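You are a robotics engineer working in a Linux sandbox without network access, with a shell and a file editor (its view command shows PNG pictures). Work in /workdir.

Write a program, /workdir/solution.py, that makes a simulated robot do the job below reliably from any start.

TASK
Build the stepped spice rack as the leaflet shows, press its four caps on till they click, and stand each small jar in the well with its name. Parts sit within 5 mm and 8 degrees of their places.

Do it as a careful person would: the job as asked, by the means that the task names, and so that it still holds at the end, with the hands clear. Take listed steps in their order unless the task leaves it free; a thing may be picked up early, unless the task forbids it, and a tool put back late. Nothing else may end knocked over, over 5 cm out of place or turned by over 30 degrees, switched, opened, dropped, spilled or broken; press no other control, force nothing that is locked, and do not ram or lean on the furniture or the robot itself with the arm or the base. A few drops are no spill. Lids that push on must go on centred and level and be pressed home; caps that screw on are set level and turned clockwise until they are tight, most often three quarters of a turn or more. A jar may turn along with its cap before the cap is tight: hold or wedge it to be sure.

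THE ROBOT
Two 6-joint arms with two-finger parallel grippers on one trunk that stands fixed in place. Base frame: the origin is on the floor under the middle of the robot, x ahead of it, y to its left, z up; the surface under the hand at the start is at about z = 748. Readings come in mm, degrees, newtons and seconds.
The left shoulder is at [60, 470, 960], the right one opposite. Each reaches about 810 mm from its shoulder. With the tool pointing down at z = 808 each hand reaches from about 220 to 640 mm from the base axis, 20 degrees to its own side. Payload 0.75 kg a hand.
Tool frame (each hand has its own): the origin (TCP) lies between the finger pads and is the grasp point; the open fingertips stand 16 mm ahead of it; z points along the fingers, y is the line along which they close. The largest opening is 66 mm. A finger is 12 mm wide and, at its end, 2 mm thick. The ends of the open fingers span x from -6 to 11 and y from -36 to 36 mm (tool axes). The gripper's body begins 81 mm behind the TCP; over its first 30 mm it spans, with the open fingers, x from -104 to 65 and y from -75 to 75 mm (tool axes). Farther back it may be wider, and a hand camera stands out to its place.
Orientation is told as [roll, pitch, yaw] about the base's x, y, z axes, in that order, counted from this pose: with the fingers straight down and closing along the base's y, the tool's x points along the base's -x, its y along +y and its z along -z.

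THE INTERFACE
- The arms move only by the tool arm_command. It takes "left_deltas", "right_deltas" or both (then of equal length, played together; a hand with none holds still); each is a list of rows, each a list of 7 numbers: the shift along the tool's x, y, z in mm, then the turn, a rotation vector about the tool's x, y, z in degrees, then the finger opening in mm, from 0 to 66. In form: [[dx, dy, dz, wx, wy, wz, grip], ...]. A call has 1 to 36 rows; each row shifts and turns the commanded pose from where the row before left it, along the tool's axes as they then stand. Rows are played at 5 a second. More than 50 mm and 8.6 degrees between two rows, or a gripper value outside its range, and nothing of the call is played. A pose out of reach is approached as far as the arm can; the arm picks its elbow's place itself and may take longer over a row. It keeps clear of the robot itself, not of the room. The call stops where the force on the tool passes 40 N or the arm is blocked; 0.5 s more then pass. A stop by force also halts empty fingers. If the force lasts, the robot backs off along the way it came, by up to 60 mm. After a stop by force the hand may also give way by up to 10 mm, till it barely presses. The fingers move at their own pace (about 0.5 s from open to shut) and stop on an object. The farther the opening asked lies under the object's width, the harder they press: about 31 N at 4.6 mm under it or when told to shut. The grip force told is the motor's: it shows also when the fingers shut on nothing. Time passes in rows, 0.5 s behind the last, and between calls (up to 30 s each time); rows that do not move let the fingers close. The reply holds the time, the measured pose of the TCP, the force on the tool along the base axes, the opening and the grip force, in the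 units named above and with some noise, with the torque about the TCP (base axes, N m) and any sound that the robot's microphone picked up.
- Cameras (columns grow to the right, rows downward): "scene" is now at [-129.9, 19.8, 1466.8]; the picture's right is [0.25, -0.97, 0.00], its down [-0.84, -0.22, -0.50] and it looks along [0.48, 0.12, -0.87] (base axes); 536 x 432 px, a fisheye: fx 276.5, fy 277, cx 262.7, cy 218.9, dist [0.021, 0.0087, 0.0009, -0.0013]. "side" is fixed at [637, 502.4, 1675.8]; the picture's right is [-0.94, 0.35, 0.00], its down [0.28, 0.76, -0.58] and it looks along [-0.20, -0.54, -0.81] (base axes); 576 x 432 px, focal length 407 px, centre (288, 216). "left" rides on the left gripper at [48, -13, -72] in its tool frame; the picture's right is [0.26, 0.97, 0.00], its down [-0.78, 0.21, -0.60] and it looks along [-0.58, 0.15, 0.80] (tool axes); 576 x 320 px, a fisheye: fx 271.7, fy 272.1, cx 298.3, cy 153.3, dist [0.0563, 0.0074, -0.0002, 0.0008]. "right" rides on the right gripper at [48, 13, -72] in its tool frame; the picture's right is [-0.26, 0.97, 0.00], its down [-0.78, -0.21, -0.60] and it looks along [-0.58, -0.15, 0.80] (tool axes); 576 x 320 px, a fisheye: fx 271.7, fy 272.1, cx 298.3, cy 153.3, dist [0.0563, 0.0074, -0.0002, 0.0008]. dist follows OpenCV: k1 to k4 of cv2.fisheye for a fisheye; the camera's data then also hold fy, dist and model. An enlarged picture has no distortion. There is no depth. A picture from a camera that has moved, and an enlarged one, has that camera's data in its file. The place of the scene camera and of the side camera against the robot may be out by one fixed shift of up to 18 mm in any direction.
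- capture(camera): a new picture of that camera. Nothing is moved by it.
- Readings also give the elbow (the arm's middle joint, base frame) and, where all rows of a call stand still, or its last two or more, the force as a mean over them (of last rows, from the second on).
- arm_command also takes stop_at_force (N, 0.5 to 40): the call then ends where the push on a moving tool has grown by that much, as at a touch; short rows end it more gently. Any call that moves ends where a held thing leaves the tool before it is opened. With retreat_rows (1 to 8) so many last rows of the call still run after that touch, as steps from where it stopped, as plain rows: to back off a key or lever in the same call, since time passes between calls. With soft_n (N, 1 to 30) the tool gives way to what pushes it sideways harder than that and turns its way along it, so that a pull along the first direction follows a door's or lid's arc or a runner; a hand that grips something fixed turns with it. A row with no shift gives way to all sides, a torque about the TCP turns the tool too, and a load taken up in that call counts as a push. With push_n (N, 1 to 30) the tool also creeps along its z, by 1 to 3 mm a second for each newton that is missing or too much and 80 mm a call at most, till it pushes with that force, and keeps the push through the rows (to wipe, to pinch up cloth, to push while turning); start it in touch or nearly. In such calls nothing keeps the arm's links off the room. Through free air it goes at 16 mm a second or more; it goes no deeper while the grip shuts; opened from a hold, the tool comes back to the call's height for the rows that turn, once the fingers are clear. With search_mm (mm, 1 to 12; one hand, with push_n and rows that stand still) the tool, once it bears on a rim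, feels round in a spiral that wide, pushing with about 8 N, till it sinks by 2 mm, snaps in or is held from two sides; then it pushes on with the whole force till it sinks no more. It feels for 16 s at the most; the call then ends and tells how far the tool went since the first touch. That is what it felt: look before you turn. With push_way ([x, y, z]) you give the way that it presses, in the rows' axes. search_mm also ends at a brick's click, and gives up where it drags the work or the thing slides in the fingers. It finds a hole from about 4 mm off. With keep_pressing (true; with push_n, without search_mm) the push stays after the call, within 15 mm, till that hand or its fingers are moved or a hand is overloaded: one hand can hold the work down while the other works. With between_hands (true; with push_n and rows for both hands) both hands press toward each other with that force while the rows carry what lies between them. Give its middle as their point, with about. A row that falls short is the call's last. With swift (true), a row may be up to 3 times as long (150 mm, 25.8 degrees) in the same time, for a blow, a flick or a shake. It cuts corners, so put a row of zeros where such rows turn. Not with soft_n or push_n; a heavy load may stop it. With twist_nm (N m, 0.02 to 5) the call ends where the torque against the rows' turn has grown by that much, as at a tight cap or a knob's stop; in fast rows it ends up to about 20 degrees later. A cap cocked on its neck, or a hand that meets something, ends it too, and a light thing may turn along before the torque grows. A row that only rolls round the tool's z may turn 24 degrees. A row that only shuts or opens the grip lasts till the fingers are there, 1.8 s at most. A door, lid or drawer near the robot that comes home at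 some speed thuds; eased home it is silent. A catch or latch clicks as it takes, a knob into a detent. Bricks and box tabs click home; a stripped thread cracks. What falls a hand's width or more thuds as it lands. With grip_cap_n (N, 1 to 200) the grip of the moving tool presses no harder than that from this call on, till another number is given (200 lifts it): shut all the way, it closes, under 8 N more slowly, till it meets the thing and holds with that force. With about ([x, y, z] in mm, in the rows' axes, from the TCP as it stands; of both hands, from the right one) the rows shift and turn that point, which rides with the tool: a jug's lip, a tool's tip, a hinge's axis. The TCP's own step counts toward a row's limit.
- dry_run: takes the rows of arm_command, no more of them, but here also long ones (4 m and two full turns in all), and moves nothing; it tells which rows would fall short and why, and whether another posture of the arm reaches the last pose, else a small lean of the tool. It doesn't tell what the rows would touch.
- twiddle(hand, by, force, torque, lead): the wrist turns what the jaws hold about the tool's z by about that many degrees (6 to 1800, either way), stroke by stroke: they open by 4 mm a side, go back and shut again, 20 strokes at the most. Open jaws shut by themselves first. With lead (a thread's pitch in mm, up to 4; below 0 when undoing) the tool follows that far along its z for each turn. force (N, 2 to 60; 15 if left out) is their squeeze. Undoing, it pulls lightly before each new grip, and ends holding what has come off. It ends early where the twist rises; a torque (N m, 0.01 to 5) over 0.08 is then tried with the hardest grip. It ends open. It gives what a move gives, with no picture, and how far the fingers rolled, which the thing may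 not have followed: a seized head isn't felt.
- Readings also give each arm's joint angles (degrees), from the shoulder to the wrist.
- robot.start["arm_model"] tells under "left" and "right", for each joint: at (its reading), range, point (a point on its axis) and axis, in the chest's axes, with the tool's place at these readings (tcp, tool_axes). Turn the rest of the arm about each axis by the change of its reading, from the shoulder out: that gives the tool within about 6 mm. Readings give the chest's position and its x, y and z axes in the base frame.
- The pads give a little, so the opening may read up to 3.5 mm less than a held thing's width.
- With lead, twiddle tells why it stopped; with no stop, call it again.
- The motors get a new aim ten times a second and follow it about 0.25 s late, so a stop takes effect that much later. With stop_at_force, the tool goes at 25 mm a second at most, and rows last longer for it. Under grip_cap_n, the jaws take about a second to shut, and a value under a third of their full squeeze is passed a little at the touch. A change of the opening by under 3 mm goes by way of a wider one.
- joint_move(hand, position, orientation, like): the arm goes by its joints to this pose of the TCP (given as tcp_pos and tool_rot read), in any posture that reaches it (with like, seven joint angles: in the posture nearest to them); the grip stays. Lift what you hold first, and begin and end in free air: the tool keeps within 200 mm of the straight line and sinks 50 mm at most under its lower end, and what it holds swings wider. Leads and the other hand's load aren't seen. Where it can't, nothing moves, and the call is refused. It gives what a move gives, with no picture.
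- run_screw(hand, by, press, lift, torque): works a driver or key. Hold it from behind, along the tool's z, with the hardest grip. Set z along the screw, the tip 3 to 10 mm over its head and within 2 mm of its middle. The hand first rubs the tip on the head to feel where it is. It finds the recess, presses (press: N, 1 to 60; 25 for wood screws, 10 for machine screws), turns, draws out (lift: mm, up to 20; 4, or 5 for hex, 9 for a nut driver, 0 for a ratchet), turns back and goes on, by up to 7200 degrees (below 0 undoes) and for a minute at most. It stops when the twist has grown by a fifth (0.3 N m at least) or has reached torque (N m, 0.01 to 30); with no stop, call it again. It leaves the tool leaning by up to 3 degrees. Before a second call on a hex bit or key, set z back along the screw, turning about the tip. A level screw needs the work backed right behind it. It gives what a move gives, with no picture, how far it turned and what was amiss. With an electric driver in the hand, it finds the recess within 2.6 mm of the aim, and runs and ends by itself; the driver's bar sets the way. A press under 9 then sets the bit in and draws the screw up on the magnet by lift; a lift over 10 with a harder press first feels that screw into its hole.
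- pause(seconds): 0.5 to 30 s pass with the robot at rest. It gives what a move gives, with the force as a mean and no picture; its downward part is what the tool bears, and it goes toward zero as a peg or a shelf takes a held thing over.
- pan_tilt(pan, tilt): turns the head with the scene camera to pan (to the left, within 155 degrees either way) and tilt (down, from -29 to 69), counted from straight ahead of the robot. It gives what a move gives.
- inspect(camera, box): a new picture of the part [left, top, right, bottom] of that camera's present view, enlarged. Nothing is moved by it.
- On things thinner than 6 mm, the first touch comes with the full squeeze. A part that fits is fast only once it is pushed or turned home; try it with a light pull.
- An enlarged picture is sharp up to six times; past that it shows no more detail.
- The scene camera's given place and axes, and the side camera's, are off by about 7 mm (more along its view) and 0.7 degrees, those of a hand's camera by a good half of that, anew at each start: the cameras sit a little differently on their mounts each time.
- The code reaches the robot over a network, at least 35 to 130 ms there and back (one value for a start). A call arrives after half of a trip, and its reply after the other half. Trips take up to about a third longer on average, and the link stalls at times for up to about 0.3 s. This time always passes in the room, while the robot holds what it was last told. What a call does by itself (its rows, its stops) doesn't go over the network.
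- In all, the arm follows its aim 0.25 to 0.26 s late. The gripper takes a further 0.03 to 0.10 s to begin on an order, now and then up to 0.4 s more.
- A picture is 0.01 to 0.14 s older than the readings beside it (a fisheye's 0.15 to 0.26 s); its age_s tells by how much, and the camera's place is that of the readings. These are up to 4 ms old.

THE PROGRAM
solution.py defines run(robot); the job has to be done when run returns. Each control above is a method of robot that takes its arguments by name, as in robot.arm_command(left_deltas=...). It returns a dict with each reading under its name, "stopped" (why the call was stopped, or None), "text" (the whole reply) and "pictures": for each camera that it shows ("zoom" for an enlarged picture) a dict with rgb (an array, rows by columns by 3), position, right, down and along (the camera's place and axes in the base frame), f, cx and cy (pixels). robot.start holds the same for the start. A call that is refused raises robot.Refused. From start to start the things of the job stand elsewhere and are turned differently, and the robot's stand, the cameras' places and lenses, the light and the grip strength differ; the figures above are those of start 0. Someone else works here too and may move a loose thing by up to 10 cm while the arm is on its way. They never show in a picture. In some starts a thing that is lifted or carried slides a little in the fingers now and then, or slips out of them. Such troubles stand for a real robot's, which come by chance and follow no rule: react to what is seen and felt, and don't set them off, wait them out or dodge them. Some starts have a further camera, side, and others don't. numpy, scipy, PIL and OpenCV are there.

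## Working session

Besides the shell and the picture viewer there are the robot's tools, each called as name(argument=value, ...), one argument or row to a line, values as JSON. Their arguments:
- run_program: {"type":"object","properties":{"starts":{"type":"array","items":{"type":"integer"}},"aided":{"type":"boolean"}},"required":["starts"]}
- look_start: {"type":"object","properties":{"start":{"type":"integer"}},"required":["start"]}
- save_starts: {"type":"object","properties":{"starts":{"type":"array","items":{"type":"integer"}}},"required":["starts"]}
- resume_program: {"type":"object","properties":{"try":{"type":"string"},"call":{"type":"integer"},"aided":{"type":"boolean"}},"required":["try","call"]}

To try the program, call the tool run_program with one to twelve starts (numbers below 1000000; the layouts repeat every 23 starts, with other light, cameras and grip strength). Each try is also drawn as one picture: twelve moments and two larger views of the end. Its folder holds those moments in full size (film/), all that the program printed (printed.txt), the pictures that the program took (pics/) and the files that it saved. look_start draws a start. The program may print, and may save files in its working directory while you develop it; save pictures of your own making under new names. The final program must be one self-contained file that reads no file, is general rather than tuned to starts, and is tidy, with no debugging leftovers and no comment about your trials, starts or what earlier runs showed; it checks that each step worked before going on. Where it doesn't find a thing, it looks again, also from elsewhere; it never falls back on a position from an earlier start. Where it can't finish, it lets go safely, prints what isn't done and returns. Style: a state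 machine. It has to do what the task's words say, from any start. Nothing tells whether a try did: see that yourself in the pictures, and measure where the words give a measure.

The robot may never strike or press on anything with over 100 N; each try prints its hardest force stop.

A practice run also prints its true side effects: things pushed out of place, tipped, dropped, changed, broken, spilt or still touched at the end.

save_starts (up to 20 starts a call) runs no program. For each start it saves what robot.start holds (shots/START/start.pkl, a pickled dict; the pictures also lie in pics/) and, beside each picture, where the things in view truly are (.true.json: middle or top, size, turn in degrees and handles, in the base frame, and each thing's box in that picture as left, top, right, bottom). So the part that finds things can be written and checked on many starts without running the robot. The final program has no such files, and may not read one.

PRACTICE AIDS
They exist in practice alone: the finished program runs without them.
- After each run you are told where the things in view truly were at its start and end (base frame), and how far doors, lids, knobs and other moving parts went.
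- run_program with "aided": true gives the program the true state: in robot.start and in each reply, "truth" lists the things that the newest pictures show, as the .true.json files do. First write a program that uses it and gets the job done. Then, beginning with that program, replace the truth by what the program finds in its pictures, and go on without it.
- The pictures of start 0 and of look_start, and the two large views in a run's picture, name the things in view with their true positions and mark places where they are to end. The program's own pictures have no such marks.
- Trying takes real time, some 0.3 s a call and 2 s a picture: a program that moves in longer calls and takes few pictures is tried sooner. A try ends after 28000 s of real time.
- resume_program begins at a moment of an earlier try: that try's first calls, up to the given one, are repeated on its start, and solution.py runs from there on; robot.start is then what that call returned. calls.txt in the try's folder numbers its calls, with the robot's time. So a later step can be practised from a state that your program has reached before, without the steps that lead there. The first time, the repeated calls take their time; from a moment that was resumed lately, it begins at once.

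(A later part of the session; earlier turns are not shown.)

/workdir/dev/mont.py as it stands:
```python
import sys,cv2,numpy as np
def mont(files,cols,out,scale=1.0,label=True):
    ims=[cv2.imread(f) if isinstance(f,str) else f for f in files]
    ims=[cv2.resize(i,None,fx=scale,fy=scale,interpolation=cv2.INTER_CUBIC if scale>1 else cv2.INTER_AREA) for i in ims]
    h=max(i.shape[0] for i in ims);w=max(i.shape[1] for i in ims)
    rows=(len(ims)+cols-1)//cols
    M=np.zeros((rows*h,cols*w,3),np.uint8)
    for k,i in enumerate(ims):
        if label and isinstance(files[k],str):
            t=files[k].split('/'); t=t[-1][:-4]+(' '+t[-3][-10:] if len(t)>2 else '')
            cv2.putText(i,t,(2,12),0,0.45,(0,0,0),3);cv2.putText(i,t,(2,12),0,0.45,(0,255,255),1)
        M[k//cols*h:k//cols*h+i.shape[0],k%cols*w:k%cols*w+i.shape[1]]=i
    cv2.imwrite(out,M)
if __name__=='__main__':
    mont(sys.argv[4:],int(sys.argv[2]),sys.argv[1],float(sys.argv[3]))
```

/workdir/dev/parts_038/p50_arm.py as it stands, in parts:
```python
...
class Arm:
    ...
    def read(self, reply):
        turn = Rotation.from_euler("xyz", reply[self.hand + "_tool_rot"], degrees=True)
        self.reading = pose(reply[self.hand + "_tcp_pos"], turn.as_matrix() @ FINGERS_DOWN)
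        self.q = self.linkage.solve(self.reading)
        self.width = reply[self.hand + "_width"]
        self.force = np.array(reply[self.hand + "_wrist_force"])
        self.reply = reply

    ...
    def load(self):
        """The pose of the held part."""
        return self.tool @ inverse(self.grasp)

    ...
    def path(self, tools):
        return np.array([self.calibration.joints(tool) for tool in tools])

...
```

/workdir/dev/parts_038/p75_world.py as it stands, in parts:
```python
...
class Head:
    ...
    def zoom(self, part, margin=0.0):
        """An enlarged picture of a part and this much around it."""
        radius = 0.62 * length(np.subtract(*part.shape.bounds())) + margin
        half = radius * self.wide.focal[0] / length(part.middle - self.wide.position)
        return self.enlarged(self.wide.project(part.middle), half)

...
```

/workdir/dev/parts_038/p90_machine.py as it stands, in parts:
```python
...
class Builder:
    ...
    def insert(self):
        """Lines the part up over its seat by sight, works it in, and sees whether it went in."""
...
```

```bash
cd /workdir; cat dev/parts/p80_seats.py; grep -a -A14 "insert call 301" runs/038_start130/log.txt | cut -c1-220
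```

```text
# ----------------------------------------------------------------------------------------------
# The leaflet's steps, and the motions by which a part is worked into its place
# ----------------------------------------------------------------------------------------------

# How a kind of part is mounted: the points at which it goes in, the kind that carries it, and the
# heights over its seat at which it first touches, at which it sticks if it is not lined up, down to
# which it is tried, and under which it counts as home.
Joint = collections.namedtuple("Joint", "feet carrier entry stuck tried home")
BACK, LEFT = np.eye(3)[:2]
EAR = 3.5
ENDS = ((0, SIDE_Y, 0), (0, -SIDE_Y, 0))
JOINTS = {"side": Joint(((75, 0, 0), (-75, 0, 0)), "plinth", GROOVE_DEPTH, GROOVE_DEPTH, 5.5, 4.5),
          "shelf": Joint(ENDS, "side", PEG_HEIGHT, PEG_HEIGHT, 16.0, 6.0),
          "rail": Joint(ENDS, "side", 20.0, 10.0, 3.0, 4.5),
          "jar": Joint(((0, 0, 0),), "shelf", WELL_DEPTH, WELL_DEPTH, 0.0, 4.0),
          "cap": Joint(((0, 0, 0),), "side", PEG_HEIGHT - SHELF_THICKNESS, 7.0, 0.0, 5.0)}


class Seat:
    """A part's place in the plinth's frame, and the part once it is there."""

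    def __init__(self, kind, name, position, words):
        self.kind, self.name, self.words = kind, name, words
        self.frame = pose(position)
        self.feet = place(self.frame, JOINTS[kind].feet)
        self.part = None


def leaflet_seats():
    """All places, in the order in which the leaflet has them filled."""
    floor = PLINTH_HEIGHT - GROOVE_DEPTH
    ends = {"left": SIDE_Y, "right": -SIDE_Y}
    tiers = {"light shelf": LOW_PEG, "dark shelf": HIGH_PEG}
    seats = [Seat("side", "side", (0, y, floor), f"{end} side") for end, y in ends.items()]
    seats += [Seat("shelf", name, (x, 0, floor + z), name) for name, (x, z) in tiers.items()]
    seats += [Seat("cap", "cap", (x, y, floor + z + SHELF_THICKNESS), f"{end} cap of the {name}")
              for name, (x, z) in tiers.items() for end, y in ends.items()]
    seats.append(Seat("rail", "rail", (RAIL_SEAT[0], 0, floor + RAIL_SEAT[1]), "rail"))
    for name, (x, z) in reversed(tiers.items()):
        height = floor + z + SHELF_THICKNESS - WELL_DEPTH
        seats += [Seat("jar", spice, (x, (well - 2) * WELL_PITCH, height), f"{spice} jar")
                  for well, spice in enumerate(reversed(WELLS[name]))]
    return seats


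def rack_doubt(rack):
    """How the plinth, with all that is on it, may have slid."""
    return rack, own_spread(rack[0].frame, (1.5, 1.5, 0.0), (0.0, 0.0, 0.4)), rack[0].position


class Path:
    """The offsets of a part's feet from their places, row by row."""

    def __init__(self, offsets):
        self.offsets = [offsets]

    def move(self, change, steps):
        start = self.offsets[-1]
        self.offsets += [start + change * (step + 1) / steps for step in range(steps)]
        return self

    def sweep(self, way):
        """Once to and fro."""
        steps = 4 * round(0.6 + np.abs(way).max() / 1.8)
        self.move(0.0, steps)
        for step in range(1, steps):
            self.offsets[-1 - step] -= way * math.sin(2 * math.pi * step / steps)
        return self


class Socket:
    """A seat as it stands now: it follows the measured poses of the parts that carry it.

    Offsets are in the rack's axes, a row for each foot; spin is the part's turn in its seat.
    """

    def __init__(self, seat, rack, spin):
        self.seat, self.rack, self.spin = seat, rack, spin
        self.plinth, self.joint, self.count = rack[0], JOINTS[seat.kind], len(seat.feet)
        bearers = [part for part in rack if part.kind == self.joint.carrier]
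        self.carriers = [min(bearers, key=lambda part: part.shape.distance(
            place(inverse(part.seated), [foot]))[0]) for foot in seat.feet]

    @property
    def broadside(self):
        """The direction from which the heights of both feet show best; zero for a single foot."""
        span = self.seat.feet[0] - self.seat.feet[-1]
        return self.plinth.frame[:3, :3] @ unit(np.cross(UP, span))

    def anchors(self):
        """How far each opening is from where the plinth alone would have it."""
        into, mouths = inverse(self.plinth.frame), self.seat.feet + self.joint.entry * UP
        return np.array([place(into @ part.frame @ inverse(part.seated), mouth) - mouth
                         for part, mouth in zip(self.carriers, mouths)])

    def frame(self, offsets):
        """The part's pose with its feet at these offsets."""
        offsets = self.anchors() + offsets
        span = self.seat.feet[0] - self.seat.feet[-1]
        turn = np.degrees(np.cross(span, offsets[0] - offsets[-1]) / max(span @ span, 1.0))
        moved = nudged(self.seat.frame, np.r_[offsets.mean(axis=0), turn])
        return self.plinth.frame @ moved @ self.spin

    def over(self, heights):
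        return self.frame(np.multiply.outer(heights, UP))

    def miss(self, frame):
        """The offsets of a part at this pose."""
        feet = place(inverse(self.plinth.frame) @ frame @ inverse(self.spin), self.joint.feet)
        return feet - self.seat.feet - self.anchors()

    def holds(self, frame, height):
        """Whether a part at this pose is in line with the openings and under a height."""
        miss = self.miss(frame)
        return np.abs(miss[:, :2]).max() < 3.8 and miss[:, 2].max() < height

    def doubts(self):
        """Sets the mounted parts back to their seats, and tells how they may have shifted."""
        for part in self.rack:
            part.frame = self.plinth.frame @ part.seated
        return [rack_doubt(self.rack)] + [
            part.doubt((0.5, 0.4, 0.0), (0.6 * (part.kind == "side"), 0.0, 0.15), part.frame)
            for part in dict.fromkeys(self.carriers) if part is not self.plinth]

    def rivals(self, lowest):
        """The poses in which each foot has either sunk to a height or stayed on top."""
        levels = sorted({lowest, self.joint.stuck, self.joint.entry})
        return [self.over(heights) for heights in itertools.product(levels, repeat=self.count)]

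    def approach(self, rise):
        """A pose over the openings; a shelf keeps to the front, clear of the step behind it."""
        return self.frame((self.joint.entry + rise) * UP
                          - 7.0 * (self.seat.kind == "shelf") * BACK)

    def way_in(self, first, attempt):
        """Poses from just over the openings down; later attempts aim a little to one side."""
        kind, entry = self.seat.kind, self.joint.entry
        leading = (np.arange(self.count) == first)[:, None]
        if kind == "side":
            path = self.side_path(leading)
        else:
            path = Path((entry + 2.5 + 4.0 * ~leading) * UP).move(-4.5 * UP, 3)
        if kind == "shelf":
            path.sweep(1.8 * BACK * leading).move(-(3.0 + ~leading) * UP, 3)
            path.sweep(2.5 * BACK * ~leading)
        elif kind == "jar":
            path.sweep(1.8 * BACK).sweep(2.0 * LEFT)
        path.move(self.joint.tried * UP - path.offsets[-1], 4)
        aside = 1.3 * (attempt > 2) * rotation((0, 0, 150.0 * attempt))[:, 0]
        return [self.frame(offsets + aside) for offsets in path.offsets]

    def side_path(self, leading):
        """One corner dips into the groove and is drawn to its end; then the other follows."""
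        ahead = BACK if leading[0, 0] else -BACK
        path = Path((self.joint.entry + 2.5 + 7.0 * ~leading) * UP - 3.5 * ahead)
        path.move(-5.0 * UP, 3).sweep(2.2 * LEFT).move(-2.5 * UP * leading, 1).move(6.5 * ahead, 4)
        return path.move(-7.0 * UP * ~leading - ahead, 3).sweep(2.2 * LEFT * ~leading)

    def way_out(self, frame):
        """Poses that lift a part straight off the openings and level it."""
        miss = self.miss(frame)
        clear = miss * (1, 1, 0) + (self.joint.entry + 7.0) * UP
        return [self.frame(offsets) for offsets in np.linspace(miss, clear, 7)[1:]]


[insert call 301 t 597 cpu 99 real 912]
   look 80 sup 0.89 317 | cap 1.00 15 w1.00 (-0.7 -0.5 0.5 0.6 -0.2 0) | plinth 0.87 220 w0.80 (-1.1 -0.2 0 0 0 0.2) | side 0.91 21 w0.80 (-0.2 -0.1 0 -0.1 0 0.1) | cam (-1.2 -1.1 -0.1 -0.2 0 -0.2)
  hover miss 0 [[-0.3, -0.4, -0.0]]
  felt [[-0.4, 1.5, 8.3]]
   look 81 sup 0.83 253 | cap 0.87 13 w0.70 (-0.1 0 0.8 -1.7 4.2 -0.1) | plinth 0.81 188 w0.60 (-0.5 -1.4 0 0 0 0.1) | side 0.75 9 w0.45 (0 0.4 0 0.1 0 -0.1) | cam (-1.0 0.8 0 -0.1 -0.1 0)
  IN? True [[-1.4, -0.5, 8.2]]
[insert call 306 t 603 cpu 100 real 923]
   look 82 sup 0.90 265 | cap 0.93 14 w0.83 (-0.3 -0.1 0 -0.4 1.1 0) | plinth 0.91 204 w0.68 (0.1 1.7 0 0 0 0) | side 0.91 10 w0.71 (-0.3 0 0 0.1 0 0) | cam (-0.3 -0.5 -0.3 0.1 0 0.1)
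  hover miss 0 [[0.0, 0.3, -1.2]]
  felt [[-1.4, 3.4, 8.3]]
   look 83 sup 0.81 236 | cap 1.00 16 w1.00 (0.1 0 0.3 -0.7 1.3 0) | plinth 0.78 176 w0.61 (-0.4 -1.6 0 0 0 0.1) | side 0.75 9 w0.51 (0.2 0.5 0 0 0 -0.1) | cam (-0.8 0.6 0.1 -0.1 0 0)
  IN? True [[-2.6, 2.3, 8.6]]
[insert call 311 t 609 cpu 100 real 934]
   look 84 sup 0.89 263 | cap 0.94 15 w0.81 (-0.2 -0.1 0 -0.4 0.8 0) | plinth 0.88 200 w0.63 (0 1.7 0 0 0 0) | side 0.92 11 w0.78 (0.1 0 0 -0.3 0 0.1) | cam (-0.1 -0.4 0 0.1 0 0.1)
  hover miss 0 [[0.1, 0.2, -0.5]]
```

```bash
cd /workdir; python - <<'E'
import cv2,sys,glob
sys.path.insert(0,'dev')
from mont import mont
R='runs/038_start130/'
ims=[cv2.imread(R+'fit%03d.jpg'%n) for n in (80,81,82,83)]
print([i.shape for i in ims])
mont(ims,2,'v/a1.png',1.3)
E
grep -a -E "^ *(302|305|307|310) " runs/038_start130/calls.txt; ls runs/038_start130/pics | awk -F_ '$1>305 && $1<335' | grep png | tr '\n' ' '
```

```text
[(320, 576, 3), (320, 576, 3), (320, 576, 3), (320, 576, 3)]
302 597.4 s capture
305 601.0 s capture
307 603.6 s capture
310 607.2 s capture
307_left.png 309_left.png 313_left.png 316_left.png 322_zoom.png 324_left.png 328_left.png 330_left.png 332_left.png 
```

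View /workdir/v/a1.png

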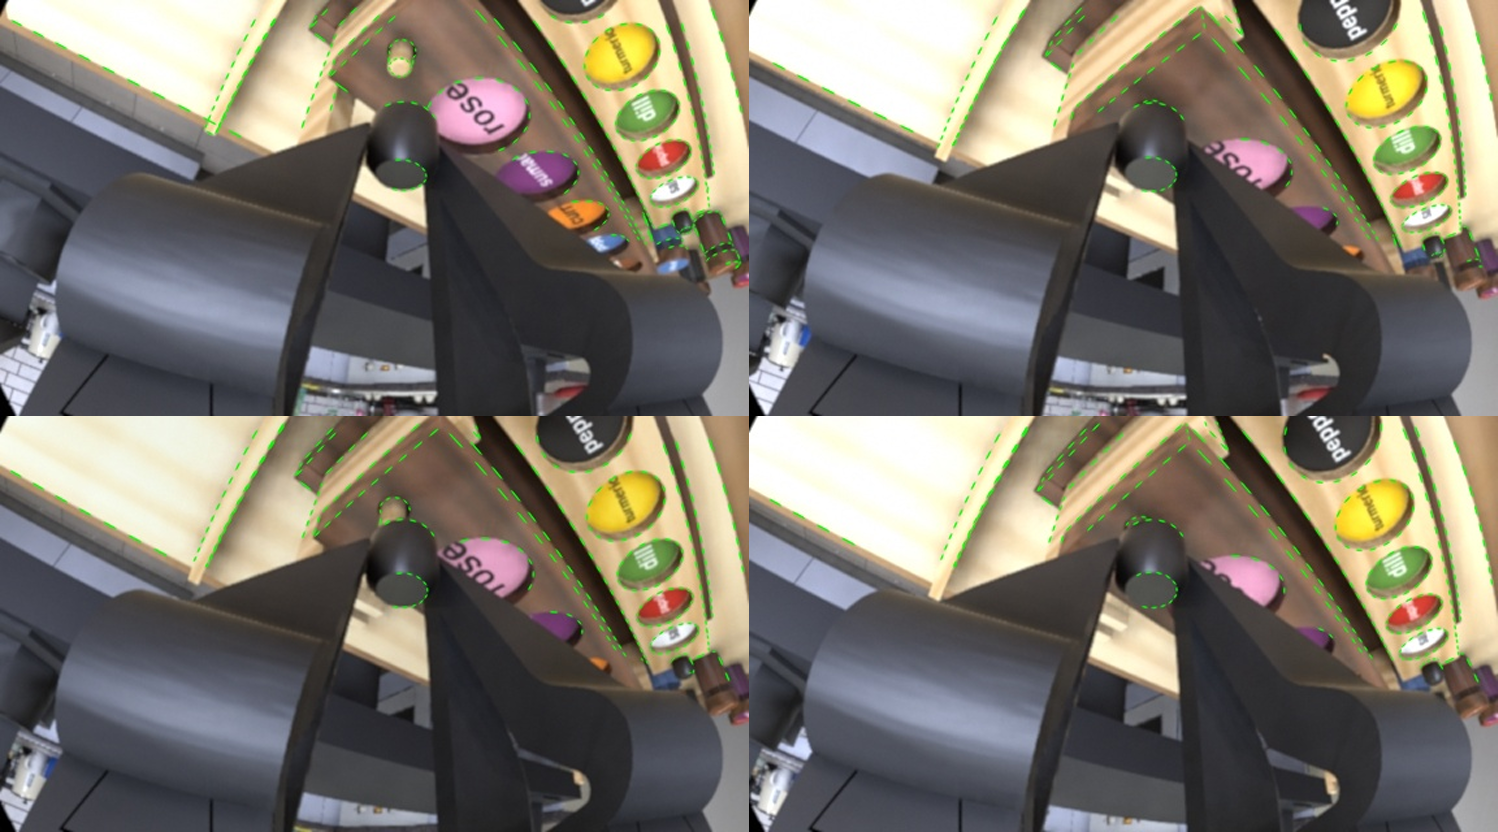

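```bash
cd /workdir; python - <<'E'
import cv2,sys,glob,re
sys.path.insert(0,'dev')
from mont import mont
ims=[]
for r,pat in (('033_start112','cost 15.8'),('038_start113','cost 18.3'),('038_start120','cap of the dark shelf cost 12.1'),('033_start105','light shelf cost 8.8')):
    L=open('runs/%s/log.txt'%r,errors='ignore').read().split('\n')
    i=[k for k,l in enumerate(L) if pat in l and 'cap' in l][-1]
    ns=[int(l.split()[1]) for l in L[i:i+14] if l.startswith('   look')][:2]
    print(r,[l[:110] for l in L[i:i+14] if l.startswith('   look')][:4])
    for n in ns:
        im=cv2.imread('runs/%s/fit%03d.jpg'%(r,n))[0:180,210:390]; ims.append(cv2.resize(im,None,fx=2,fy=2,interpolation=cv2.INTER_CUBIC))
mont(ims,4,'v/a1.png')
E
```

```text
033_start112 ['   look 60 sup 0.72 102 | cap 0.90 26 w0.67 (-0.3 0.5 -0.2 0 0 9.1) | cam (-0.2 1.4 0.4 0.2 -0.2 0)', '   look 61 sup 0.84 66 | cap 0.94 32 w0.87 (-0.6 1.0 0.3 0 0 0.3) | cam (-0.2 0.8 -0.4 0 0.1 -0.1)', '   look 62 sup 0.93 41 | cap 1.00 18 w1.00 (0.8 0.3 0.6 -0.8 0.8 -0.7) | cam (-0.2 -0.4 0.5 0 0.3 -0.2)', '   look 63 sup 0.98 55 | cap 1.00 29 w1.00 (-0.6 0.5 -0.6 0 0 -0.2) | cam (0 -0.4 0.6 -0.1 0.1 -0.1)']
038_start113 ['   look 74 sup 0.78 28 | cap 0.76 22 w0.57 (-0.2 -0.4 0.1 0 0 -1.9) | cam (0.1 0.2 -0.2 0 0 -0.1)', '   look 75 sup 0.74 23 | cap 0.64 14 w0.54 (-0.5 0 -0.2 0 0 -0.2) | cam (-0.2 0.3 -0.8 -0.2 0.1 0)', '   look 76 sup 1.00 24 | cap 1.00 17 w1.00 (0.6 -0.3 0.7 -1.5 0 0.6) | cam (0.5 -1.1 -0.5 -0.1 -0.1 0.2)', '   look 77 sup 0.94 32 | cap 0.93 26 w0.78 (-0.4 0.2 -0.9 0 0 1.5) | cam (0.1 0 0.7 0 0 0)']
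038_start120 ['   look 69 sup 0.80 89 | cap 0.96 25 w0.92 (0.2 -0.6 -0.4 0 0 0) | cam (0.2 -1.3 0.4 0.2 -0.2 0)', '   look 70 sup 0.86 64 | cap 0.97 36 w0.95 (0.7 -0.3 0.4 0 0 0) | cam (1.0 -0.7 0.4 0.2 0.1 0)', '   look 71 sup 0.87 317 | cap 1.00 20 w1.00 (-0.3 0.7 0.3 -0.2 -0.4 0) | plinth 0.93 157 w0.89 (-0.7 -0.5 0 0 ', '   look 72 sup 0.82 249 | cap 1.00 20 w1.00 (-0.1 0 0.4 0 0.4 0) | plinth 0.90 132 w0.84 (-0.4 -0.2 0 0 0 0.1)']
033_start105 ['   look 40 sup 0.92 35 | cap 1.00 21 w1.00 (0.3 0.1 -0.5 0 0 -2.1) | cam (0.1 -0.3 0.4 0 0 0)', '   look 41 sup 1.00 34 | cap 1.00 28 w1.00 (0.1 -0.2 0 0 0 -0.1) | cam (-0.1 0.1 0.2 0 0.1 0)', '   look 42 sup 0.91 124 | cap 1.00 8 w1.00 (0.2 1.0 0 0.5 -1.6 0) | plinth 0.93 67 w0.82 (0.5 -0.8 0 0 0 -0.1)', '   look 43 sup 0.90 155 | cap 1.00 7 w1.00 (0.2 -0.1 0.1 -0.3 -4.7 0) | plinth 0.94 89 w0.79 (-0.6 -0.4 0 0 0 ']
```

View /workdir/v/a1.png

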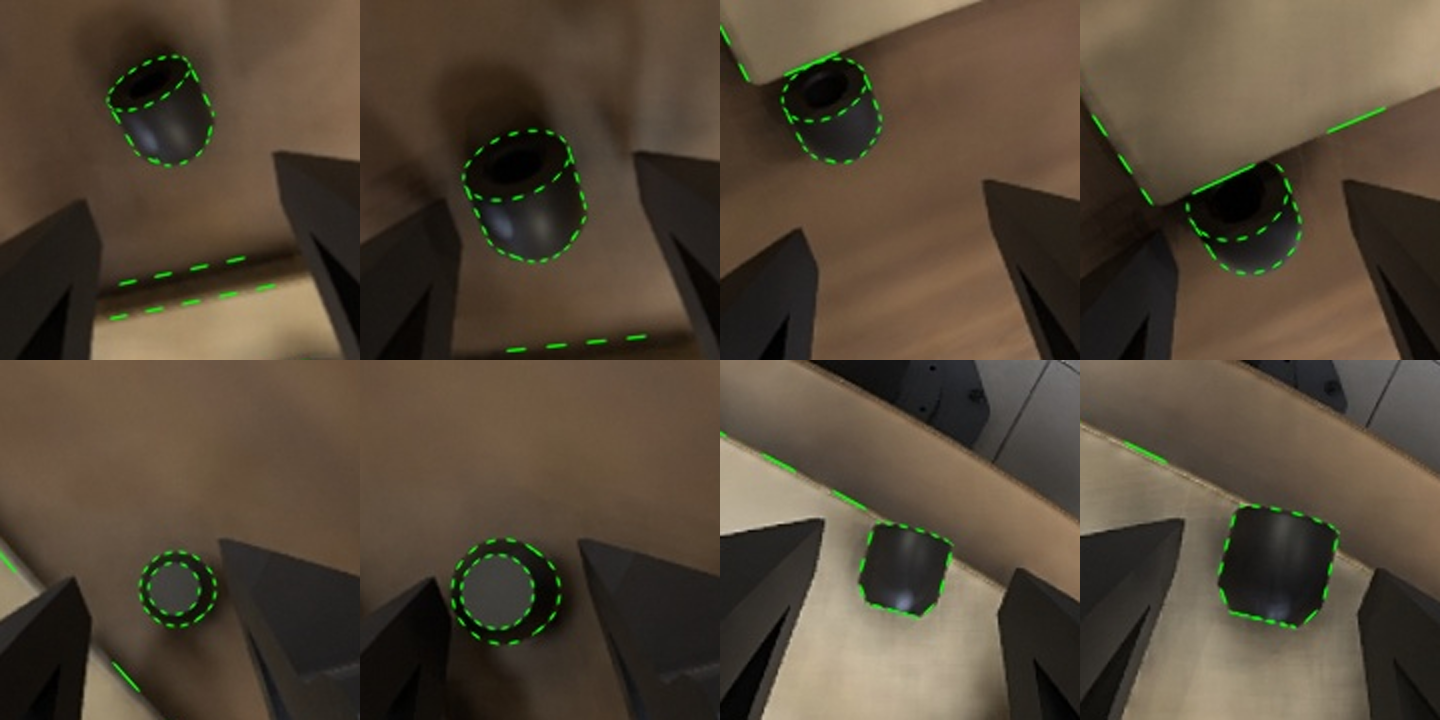

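```bash
cd /workdir; for r in runs/038_start{104,130,113,119}; do tail -14 $r/log.txt | grep -a near | awk '{printf "%s %s/%s | ", $2,$3,$5}'; echo; done; grep -a -A12 "insert call 675" runs/038_start104/log.txt | grep -a look | cut -c1-200;  python - <<'E'
import cv2,sys,glob,re
sys.path.insert(0,'dev')
from mont import mont
R='runs/038_start104/'
L=open(R+'log.txt',errors='ignore').read().split('\n'); i=[k for k,l in enumerate(L) if 'insert call 675' in l][0]
n=[int(l.split()[1]) for l in L[i:i+14] if l.startswith('   look')][0]
z=sorted(glob.glob(R+'pics/*zoom.png'),key=lambda p:int(p.split('/')[-1].split('_')[0]))[-1]
ims=[cv2.imread(R+'fit%03d.jpg'%k)[:320,:576] for k in (n-1,n,n+2,n+3,n+4)]+[cv2.imread(z)[90:410]]
mont(ims,3,'v/a1.png',0.9)
E
```

```text
rose 0.83/58 | sumac 0.93/59 | curry 0.58/59 | poppy 0.75/61 | cinnamon 0.75/59 | pepper 0.91/22 | turmeric 0.83/23 | dill 0.00/4 | paprika 0.85/20 | salt 0.83/24 | 
rose 0.78/59 | sumac 0.76/59 | curry 0.87/61 | poppy 0.80/60 | cinnamon 0.67/61 | pepper 0.84/19 | turmeric 0.96/23 | dill 0.80/25 | paprika 1.00/30 | salt 0.81/26 | 
rose 0.76/59 | sumac 0.76/59 | curry 0.92/59 | poppy 0.84/62 | cinnamon 0.75/59 | pepper 0.84/61 | turmeric 0.77/62 | dill 0.82/62 | paprika 0.82/61 | salt 0.77/60 | 
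rose 0.89/62 | sumac 0.82/60 | curry 0.84/61 | poppy 0.85/59 | cinnamon 0.90/60 | pepper 0.79/62 | turmeric 0.81/62 | dill 0.90/61 | paprika 0.90/61 | salt 0.77/62 | 
   look 163 sup 0.63 236 | dill 0.51 48 w0.16 (0.2 -0.2 -1.6 -1.3 3.6 0) | plinth 0.66 177 w0.51 (-0.8 1.1 0 0 0 0.4) | light shelf 0.96 45 w0.79 (0.6 0.7 0 0 0 -0.1) | cam (0.3 -0.2 -1.2 -0.3 0 0)
```

View /workdir/v/a1.png

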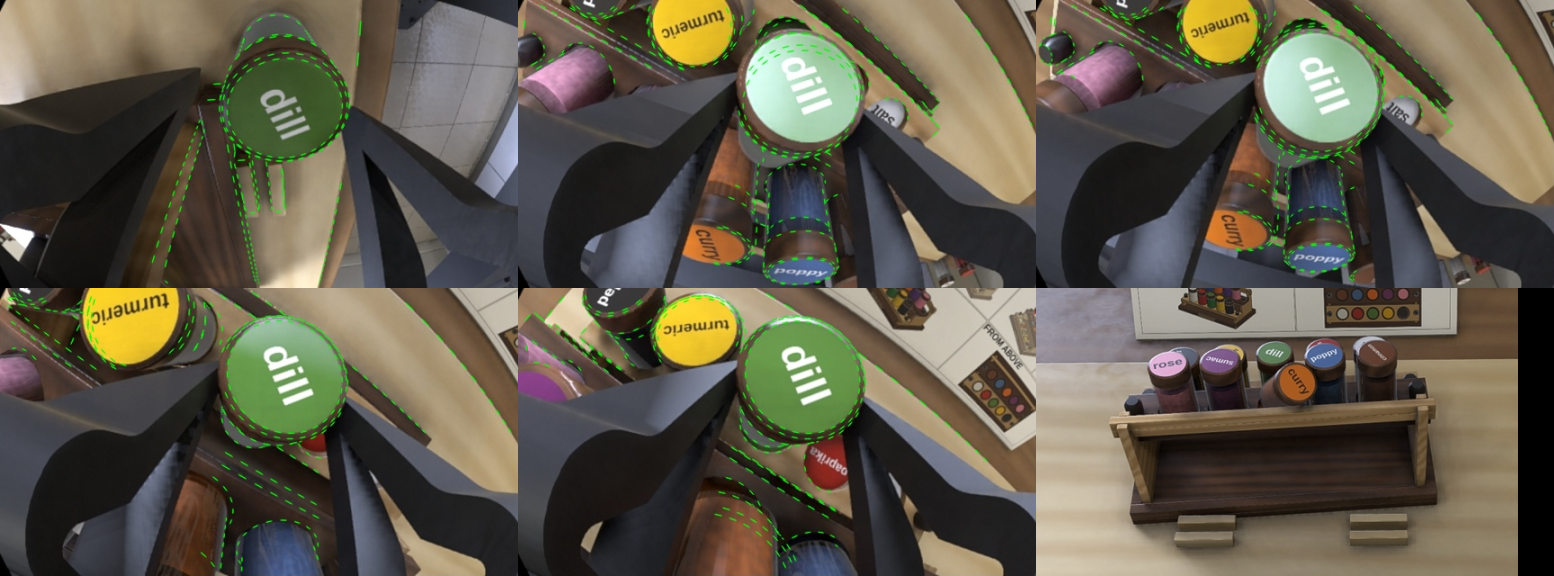

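```bash
cd /workdir; ls v | grep -i -E "leaf" ; P=runs/038_start116/pics; python - <<'E'
import cv2,glob,json,numpy as np
best=[]
for j in glob.glob('/workdir/runs/038_start1[01]*/pics/*zoom.json'):
    d=json.load(open(j)); a=np.array(d['along']); 
    best.append((a[2],d['f'],j))
best.sort(reverse=True); print(best[:5])
E
```

```text
[(np.float64(-0.742), 1626.9, '/workdir/runs/038_start117/pics/094_zoom.json'), (np.float64(-0.742), 1622.4, '/workdir/runs/038_start117/pics/124_zoom.json'), (np.float64(-0.742), 1620.1, '/workdir/runs/038_start117/pics/159_zoom.json'), (np.float64(-0.742), 1620.1, '/workdir/runs/038_start117/pics/147_zoom.json'), (np.float64(-0.742), 1620.1, '/workdir/runs/038_start117/pics/144_zoom.json')]
```

```bash
cd /workdir; python dev/mont.py v/a1.png 2 1.0 runs/038_start117/pics/094_zoom.png runs/038_start117/pics/159_zoom.png; python - <<'E'
import cv2
im=cv2.imread('/workdir/runs/038_start116/film.png')[690:780,245:365]
print(im.shape)
import glob
print(sorted(glob.glob('/workdir/runs/038_start116/film/*'))[:20])
E
```

```text
(90, 120, 3)
['/workdir/runs/038_start116/film/00_0s.png', '/workdir/runs/038_start116/film/01_63s.png', '/workdir/runs/038_start116/film/02_92s.png', '/workdir/runs/038_start116/film/03_178s.png', '/workdir/runs/038_start116/film/04_227s.png', '/workdir/runs/038_start116/film/05_325s.png', '/workdir/runs/038_start116/film/06_404s.png', '/workdir/runs/038_start116/film/07_565s.png', '/workdir/runs/038_start116/film/08_703s.png', '/workdir/runs/038_start116/film/09_971s.png', '/workdir/runs/038_start116/film/10_1137s.png', '/workdir/runs/038_start116/film/11_1317s.png']
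```

```bash
cd /workdir; grep -a -B6 -A32 "insert call 675" runs/038_start104/log.txt | cut -c1-200; ls runs/038_start104/ckpt_6*; cat dev/rp.py; sed -n 150,291p dev/parts/p40_fitting.py
```

```text
   look 161 sup 0.76 183 | dill 0.76 71 w0.69 (1.2 1.8 0.6 0 0 0) | cam (-0.1 1.1 -0.7 0.4 0.2 0.3)
   look 162 sup 0.84 203 | dill 0.79 93 w0.71 (0.4 0.8 0.3 0 0 0) | cam (0.8 0.1 0.1 0.4 0.2 0.1)
  before closing [-0.66 -1.3   0.01 -0.72 -0.47 -0.22]
  width 38.8
[carry call 672 t 1332 cpu 130 real 1688]
   DRIFT [-4.9  -4.65 -6.22]
[insert call 675 t 1343 cpu 131 real 1701]
      own 0.68 0.51 48 w0.16
      rival 0.54 0.48 47 w0.13 [0.4, 2.3, -0.1, 2.3, -0.4, 0.0]
      rival 0.49 0.41 40 w0.17 [5.5, 2.1, 0.2, 2.2, -5.4, 0.1]
      rival 0.54 0.46 41 w0.18 [-1.3, 0.1, -0.0, 0.3, 1.3, -0.0]
      rival 0.57 0.48 40 w0.22 [-4.8, -0.9, 0.4, -0.9, 4.7, -0.1]
      rival 0.59 0.47 37 w0.27 [-14.8, -3.4, 3.6, -3.8, 15.0, -0.2]
      rival 0.58 0.45 37 w0.28 [-14.6, -3.9, 4.1, -4.7, 15.0, -0.3]
      rival 0.62 0.45 37 w0.36 [-27.1, -5.6, 8.9, -7.6, 26.6, -0.4]
   look 163 sup 0.63 236 | dill 0.51 48 w0.16 (0.2 -0.2 -1.6 -1.3 3.6 0) | plinth 0.66 177 w0.51 (-0.8 1.1 0 0 0 0.4) | light shelf 0.96 45 w0.79 (0.6 0.7 0 0 0 -0.1) | cam (0.3 -0.2 -1.2 -0.3 0 0)
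[insert call 677 t 1345 cpu 131 real 1705]
      own 0.62 0.44 53 w0.18
      rival 0.44 0.35 44 w0.20 [6.3, 1.8, -2.8, 2.6, -6.1, 0.1]
      rival 0.49 0.40 47 w0.19 [-1.7, 0.4, -7.4, 1.7, 0.9, -0.0]
      rival 0.53 0.41 49 w0.26 [11.5, 2.9, 0.3, 2.8, -11.2, 0.1]
      rival 0.43 0.36 43 w0.17 [9.8, 2.2, 0.2, 2.5, -9.5, 0.1]
      rival 0.53 0.44 51 w0.20 [-1.7, -1.6, 0.5, -1.4, 2.1, 0.0]
      rival 0.54 0.45 48 w0.20 [-5.5, -2.7, 0.5, -2.5, 5.5, -0.0]
      rival 0.55 0.42 44 w0.29 [-9.6, -3.4, 1.3, -3.2, 9.6, 0.0]
      rival 0.60 0.45 45 w0.30 [-12.0, -5.7, 4.0, -6.7, 13.0, -0.3]
      rival 0.64 0.45 45 w0.39 [-22.5, -8.7, 7.9, -9.6, 22.9, -0.4]
   look 164 sup 0.64 650 | dill 0.42 41 w0.34 (0.1 0.9 0.4 -0.4 1.1 0) | plinth 0.66 592 w0.55 (0.7 -2.0 0 0 0 -0.2) | light shelf 1.00 56 w1.00 (0.4 0.7 0 0 0 0) | cam (-0.1 -0.8 -0.7 -0.2 0.2 -0.1)
[insert call 680 t 1349 cpu 133 real 1711]
      own 0.62 0.43 52 w0.20
      rival 0.53 0.44 54 w0.21 [0.0, 0.1, -0.1, 0.1, -0.1, -0.0]
      rival 0.50 0.41 48 w0.20 [-0.9, -0.2, -7.0, 0.9, 0.1, -0.1]
      rival 0.46 0.36 44 w0.23 [11.9, 2.2, 0.3, 2.3, -11.6, -0.0]
      rival 0.53 0.44 52 w0.18 [-0.9, -2.2, 0.1, -2.1, 0.9, 0.0]
      rival 0.52 0.43 48 w0.20 [-7.7, -4.3, 0.6, -4.4, 7.3, -0.0]
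      rival 0.64 0.49 49 w0.32 [-9.4, -5.4, 4.1, -6.9, 10.7, -0.2]
      rival 0.69 0.49 50 w0.43 [-12.9, -6.4, 5.9, -8.3, 14.4, -0.2]
      rival 0.67 0.47 47 w0.41 [-17.2, -7.8, 6.8, -9.2, 17.7, -0.3]
   look 165 sup 0.66 674 | dill 0.50 52 w0.42 (0.6 0.2 0.1 0 -0.3 0) | plinth 0.68 607 w0.58 (-0.1 -0.7 0 0 0 0) | light shelf 0.98 52 w0.98 (0.5 0.6 0 0 0 0) | cam (-0.3 -0.1 -0.2 0 0.1 0)
runs/038_start104/ckpt_622.pkl
runs/038_start104/ckpt_63.pkl
runs/038_start104/ckpt_635.pkl
runs/038_start104/ckpt_652.pkl
runs/038_start104/ckpt_665.pkl
import pickle,sys,numpy as np
run,a,b=sys.argv[1],int(sys.argv[2]),int(sys.argv[3])
o=open('/workdir/runs/%s/replies.pkl'%run,'rb')
try:
    while True:
        n,k,kw,r=pickle.load(o)
        if a<=n<=b:
            h=kw.get('hand') or ('left' if 'left_deltas' in kw else 'right' if 'right_deltas' in kw else None)
            rows=kw.get('%s_deltas'%h)
            print(n,k,h or '',len(rows) if rows else '',rows[-1][-1] if rows else '',*([r[h+'_tcp_pos'],r[h+'_wrist_force'],r[h+'_width'],r['time_s']] if h else []),r.get('stopped') or '',[l for l in r['text'].split('\n') if 'heard' in l] or '')
except EOFError: pass
        lengthwise = np.linspace(-1.0, 1.0, 7)[None, :, None, None]
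        strengths = []
        for view, pixels, along, normal, _, _ in found:
            if len(pixels):
                grid = (pixels[:, None, None] + lengthwise * along[:, None, None]
                        + across * normal[:, None, None])
                profile = view.sample(view.tone, grid).mean(axis=1)
                window = np.ones((1, 7))
                level = np.sqrt(cv2.dilate(profile, window) * cv2.erode(profile, window))[:, 1:-1]
                step = np.sqrt((((profile[:, 2:] - profile[:, :-2]) / level / 2) ** 2).mean(axis=2))
                strengths.append(step * view.inside(grid[:, 3, 1:-1], 1.0))
        return slope, np.vstack(strengths)

    def peaks(self, strength):
        """Merit of each local maximum of edge strength (else zero) and its exact offset."""
        before, here, after = strength[:, :-2], strength[:, 1:-1], strength[:, 2:]
        sharp = here - 0.7 * cv2.blur(strength, (9, 1))[:, 1:-1]
        merit = np.where((here >= before) & (here > after) & (sharp > 0.002),
                         sharp / (np.abs(sharp) + self.EDGE_CONTRAST / 3), 0.0)
        shift = 0.5 * (before - after) / np.minimum(before - 2 * here + after, -1e-9)
        middle = (merit.shape[1] - 1) // 2
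        return merit, np.arange(-middle, middle + 1) + np.clip(shift, -0.5, 0.5)

    def search(self, starts):
        """Wide search: many trial displacements, each drawn onto ever nearer edges."""
        slope, strength = self.measure()
        if slope is None:
            return
        merit, offset = self.peaks(strength)
        rows, middle = np.arange(len(slope)), (merit.shape[1] - 1) // 2
        gap = np.arange(-middle, middle + 1)[:, None] - np.arange(-middle, middle + 1)
        trials = np.vstack([np.zeros((1, len(self.state))),
                            self.random.normal(0.0, 1.1, (starts, len(self.state))) - self.state])
        first = min(max(middle / 6.0, 1.5), 9.0)
        for width, survivors in zip(np.geomspace(first, 1.0, 5), (120, 60, 30, 12, 1)):
            bell = np.exp(-0.5 * (gap / width) ** 2)
            mass = merit**2 @ bell
            pull = (merit**2 * offset) @ bell / np.maximum(mass, 1e-9)
            value = mass / (0.35 + mass)
            for refine in range(4):
                moved = trials @ slope.T
                at = np.clip(np.rint(moved).astype(int) + middle, 0, 2 * middle)
                weight = value[rows, at] * (np.abs(moved) <= middle)
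                score = weight.sum(axis=1) - 0.5 * ((trials + self.state) ** 2).sum(axis=1)
                keep = np.argsort(-score)[:survivors if refine == 3 else 200]
                trials, moved, at, weight = trials[keep], moved[keep], at[keep], weight[keep]
                if refine < 3:
                    weight = weight / width**2
                    normal = np.einsum("tp,pi,pj->tij", weight, slope, slope, optimize=True)
                    push = (weight * (pull[rows, at] - moved)) @ slope - trials - self.state
                    normal += np.eye(len(self.state))
                    trials = trials + 1.5 * np.linalg.solve(normal, push[..., None])[..., 0]
        self.apply(self.state + trials[0])

    def polish(self, widths):
        """Weighted least squares on the nearest edges."""
        slope, strength = self.measure(6)
        if slope is None:
            return
        merit, offset = self.peaks(strength)
        rows, change = np.arange(len(slope)), np.zeros(len(self.state))
        for width in widths:
            miss = offset - (slope @ change)[:, None]
            worth = merit * np.exp(-0.5 * (miss / width) ** 2)
            best = worth.argmax(axis=1)
            miss, weight = miss[rows, best], worth[rows, best] / self.EDGE_NOISE**2
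            normal = (slope.T * weight) @ slope + np.eye(len(change))
            change += np.linalg.solve(normal, slope.T @ (weight * miss) - self.state - change)
        self.matched = (np.abs(miss) < 1.2) & (merit[rows, best] > 0.3)
        self.slope, self.covariance = slope, np.linalg.inv(normal)
        self.apply(self.state + change)

    def run(self, starts=1500, rounds=1):
        """Fits from the given poses, and again from random ones while the fit is poor."""
        best = None
        for number in range(rounds):
            if number:
                self.apply(self.random.normal(0.0, 0.8, len(self.state)))
            if starts:
                self.search(starts)
            self.polish((2.5, 2.0, 1.5, 1.2))
            if best is None or self.evidence() > best[0]:
                best = self.evidence(), self.state
            if self.support()[0] > 0.72:
                break
        self.apply(best[1])
        self.polish((1.2, 1.0, 0.9))
        for unknown, slot in zip(self.unknowns, self.slots):
            unknown.covariance = unknown.scatter @ self.covariance[slot, slot] @ unknown.scatter.T
        return self

    def drop(self, unknown):
        """Takes one displacement back."""
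        state = self.state.copy()
        state[self.slots[self.unknowns.index(unknown)]] = 0.0
        self.apply(state)

    def support(self, *members):
        """The share of the visible outline that lies on edges, and how many pieces do."""
        chosen = self.matched[np.array([body in members or not members
                                        for body in self.bodies])[self.owner]]
        return (float(chosen.mean()) if len(chosen) else 0.0), int(chosen.sum())

    def weakest(self, unknown):
        """The support among those pieces that tell most about the least supported displacement."""
        if not self.matched.any():
            return 0.0
        slope = self.slope[:, self.slots[self.unknowns.index(unknown)]]
        told, borne = slope.T @ slope, slope[self.matched].T @ slope[self.matched]
        prior = np.eye(len(told))
        return float(np.linalg.eigvals(np.linalg.solve(told + prior, borne + prior)).real.min())

    def bears_out(self, unknown):
        share, count = self.support(*unknown.members)
        return share > 0.5 and count >= 6 and self.weakest(unknown) > 0.2

    def merit(self, unknown):
        """Ranks rival poses of some bodies."""
        share, count = self.support(*unknown.members)
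        return share * count / (count + 1.0) + 0.5 * self.weakest(unknown)

    def better_pose(self, unknown, frames):
        """The pose, fitted from one of these, that suits a body clearly better than its own."""
        body = unknown.members[0]
        own, others = body.frame, [other for other in self.screens if other is not body]
        best = self.merit(unknown) + 0.1, None
        log("      own %.2f" % best[0], "%.2f %d w%.2f" % (*self.support(body), self.weakest(unknown)))
        for frame in frames:
            body.frame = frame
            rival = Unknown(body, unknown.scatter, unknown.centre)
            fit = Fit(self.views, [body], [rival], others).run(200)
            log("      rival %.2f" % fit.merit(rival), "%.2f %d w%.2f" % (*fit.support(), fit.weakest(rival)), twist_between(own, body.frame).round(1).tolist()) if fit.merit(rival) > best[0] - 0.2 else 0  # DEV
            if fit.merit(rival) > best[0]:
                best = fit.merit(rival), body.frame
        body.frame = own
        return best[1]

    def evidence(self):
        """Ranks rival fits of the same pictures."""
        return self.matched.sum() - 0.5 * len(self.matched) - 0.2 * self.state @ self.state
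```

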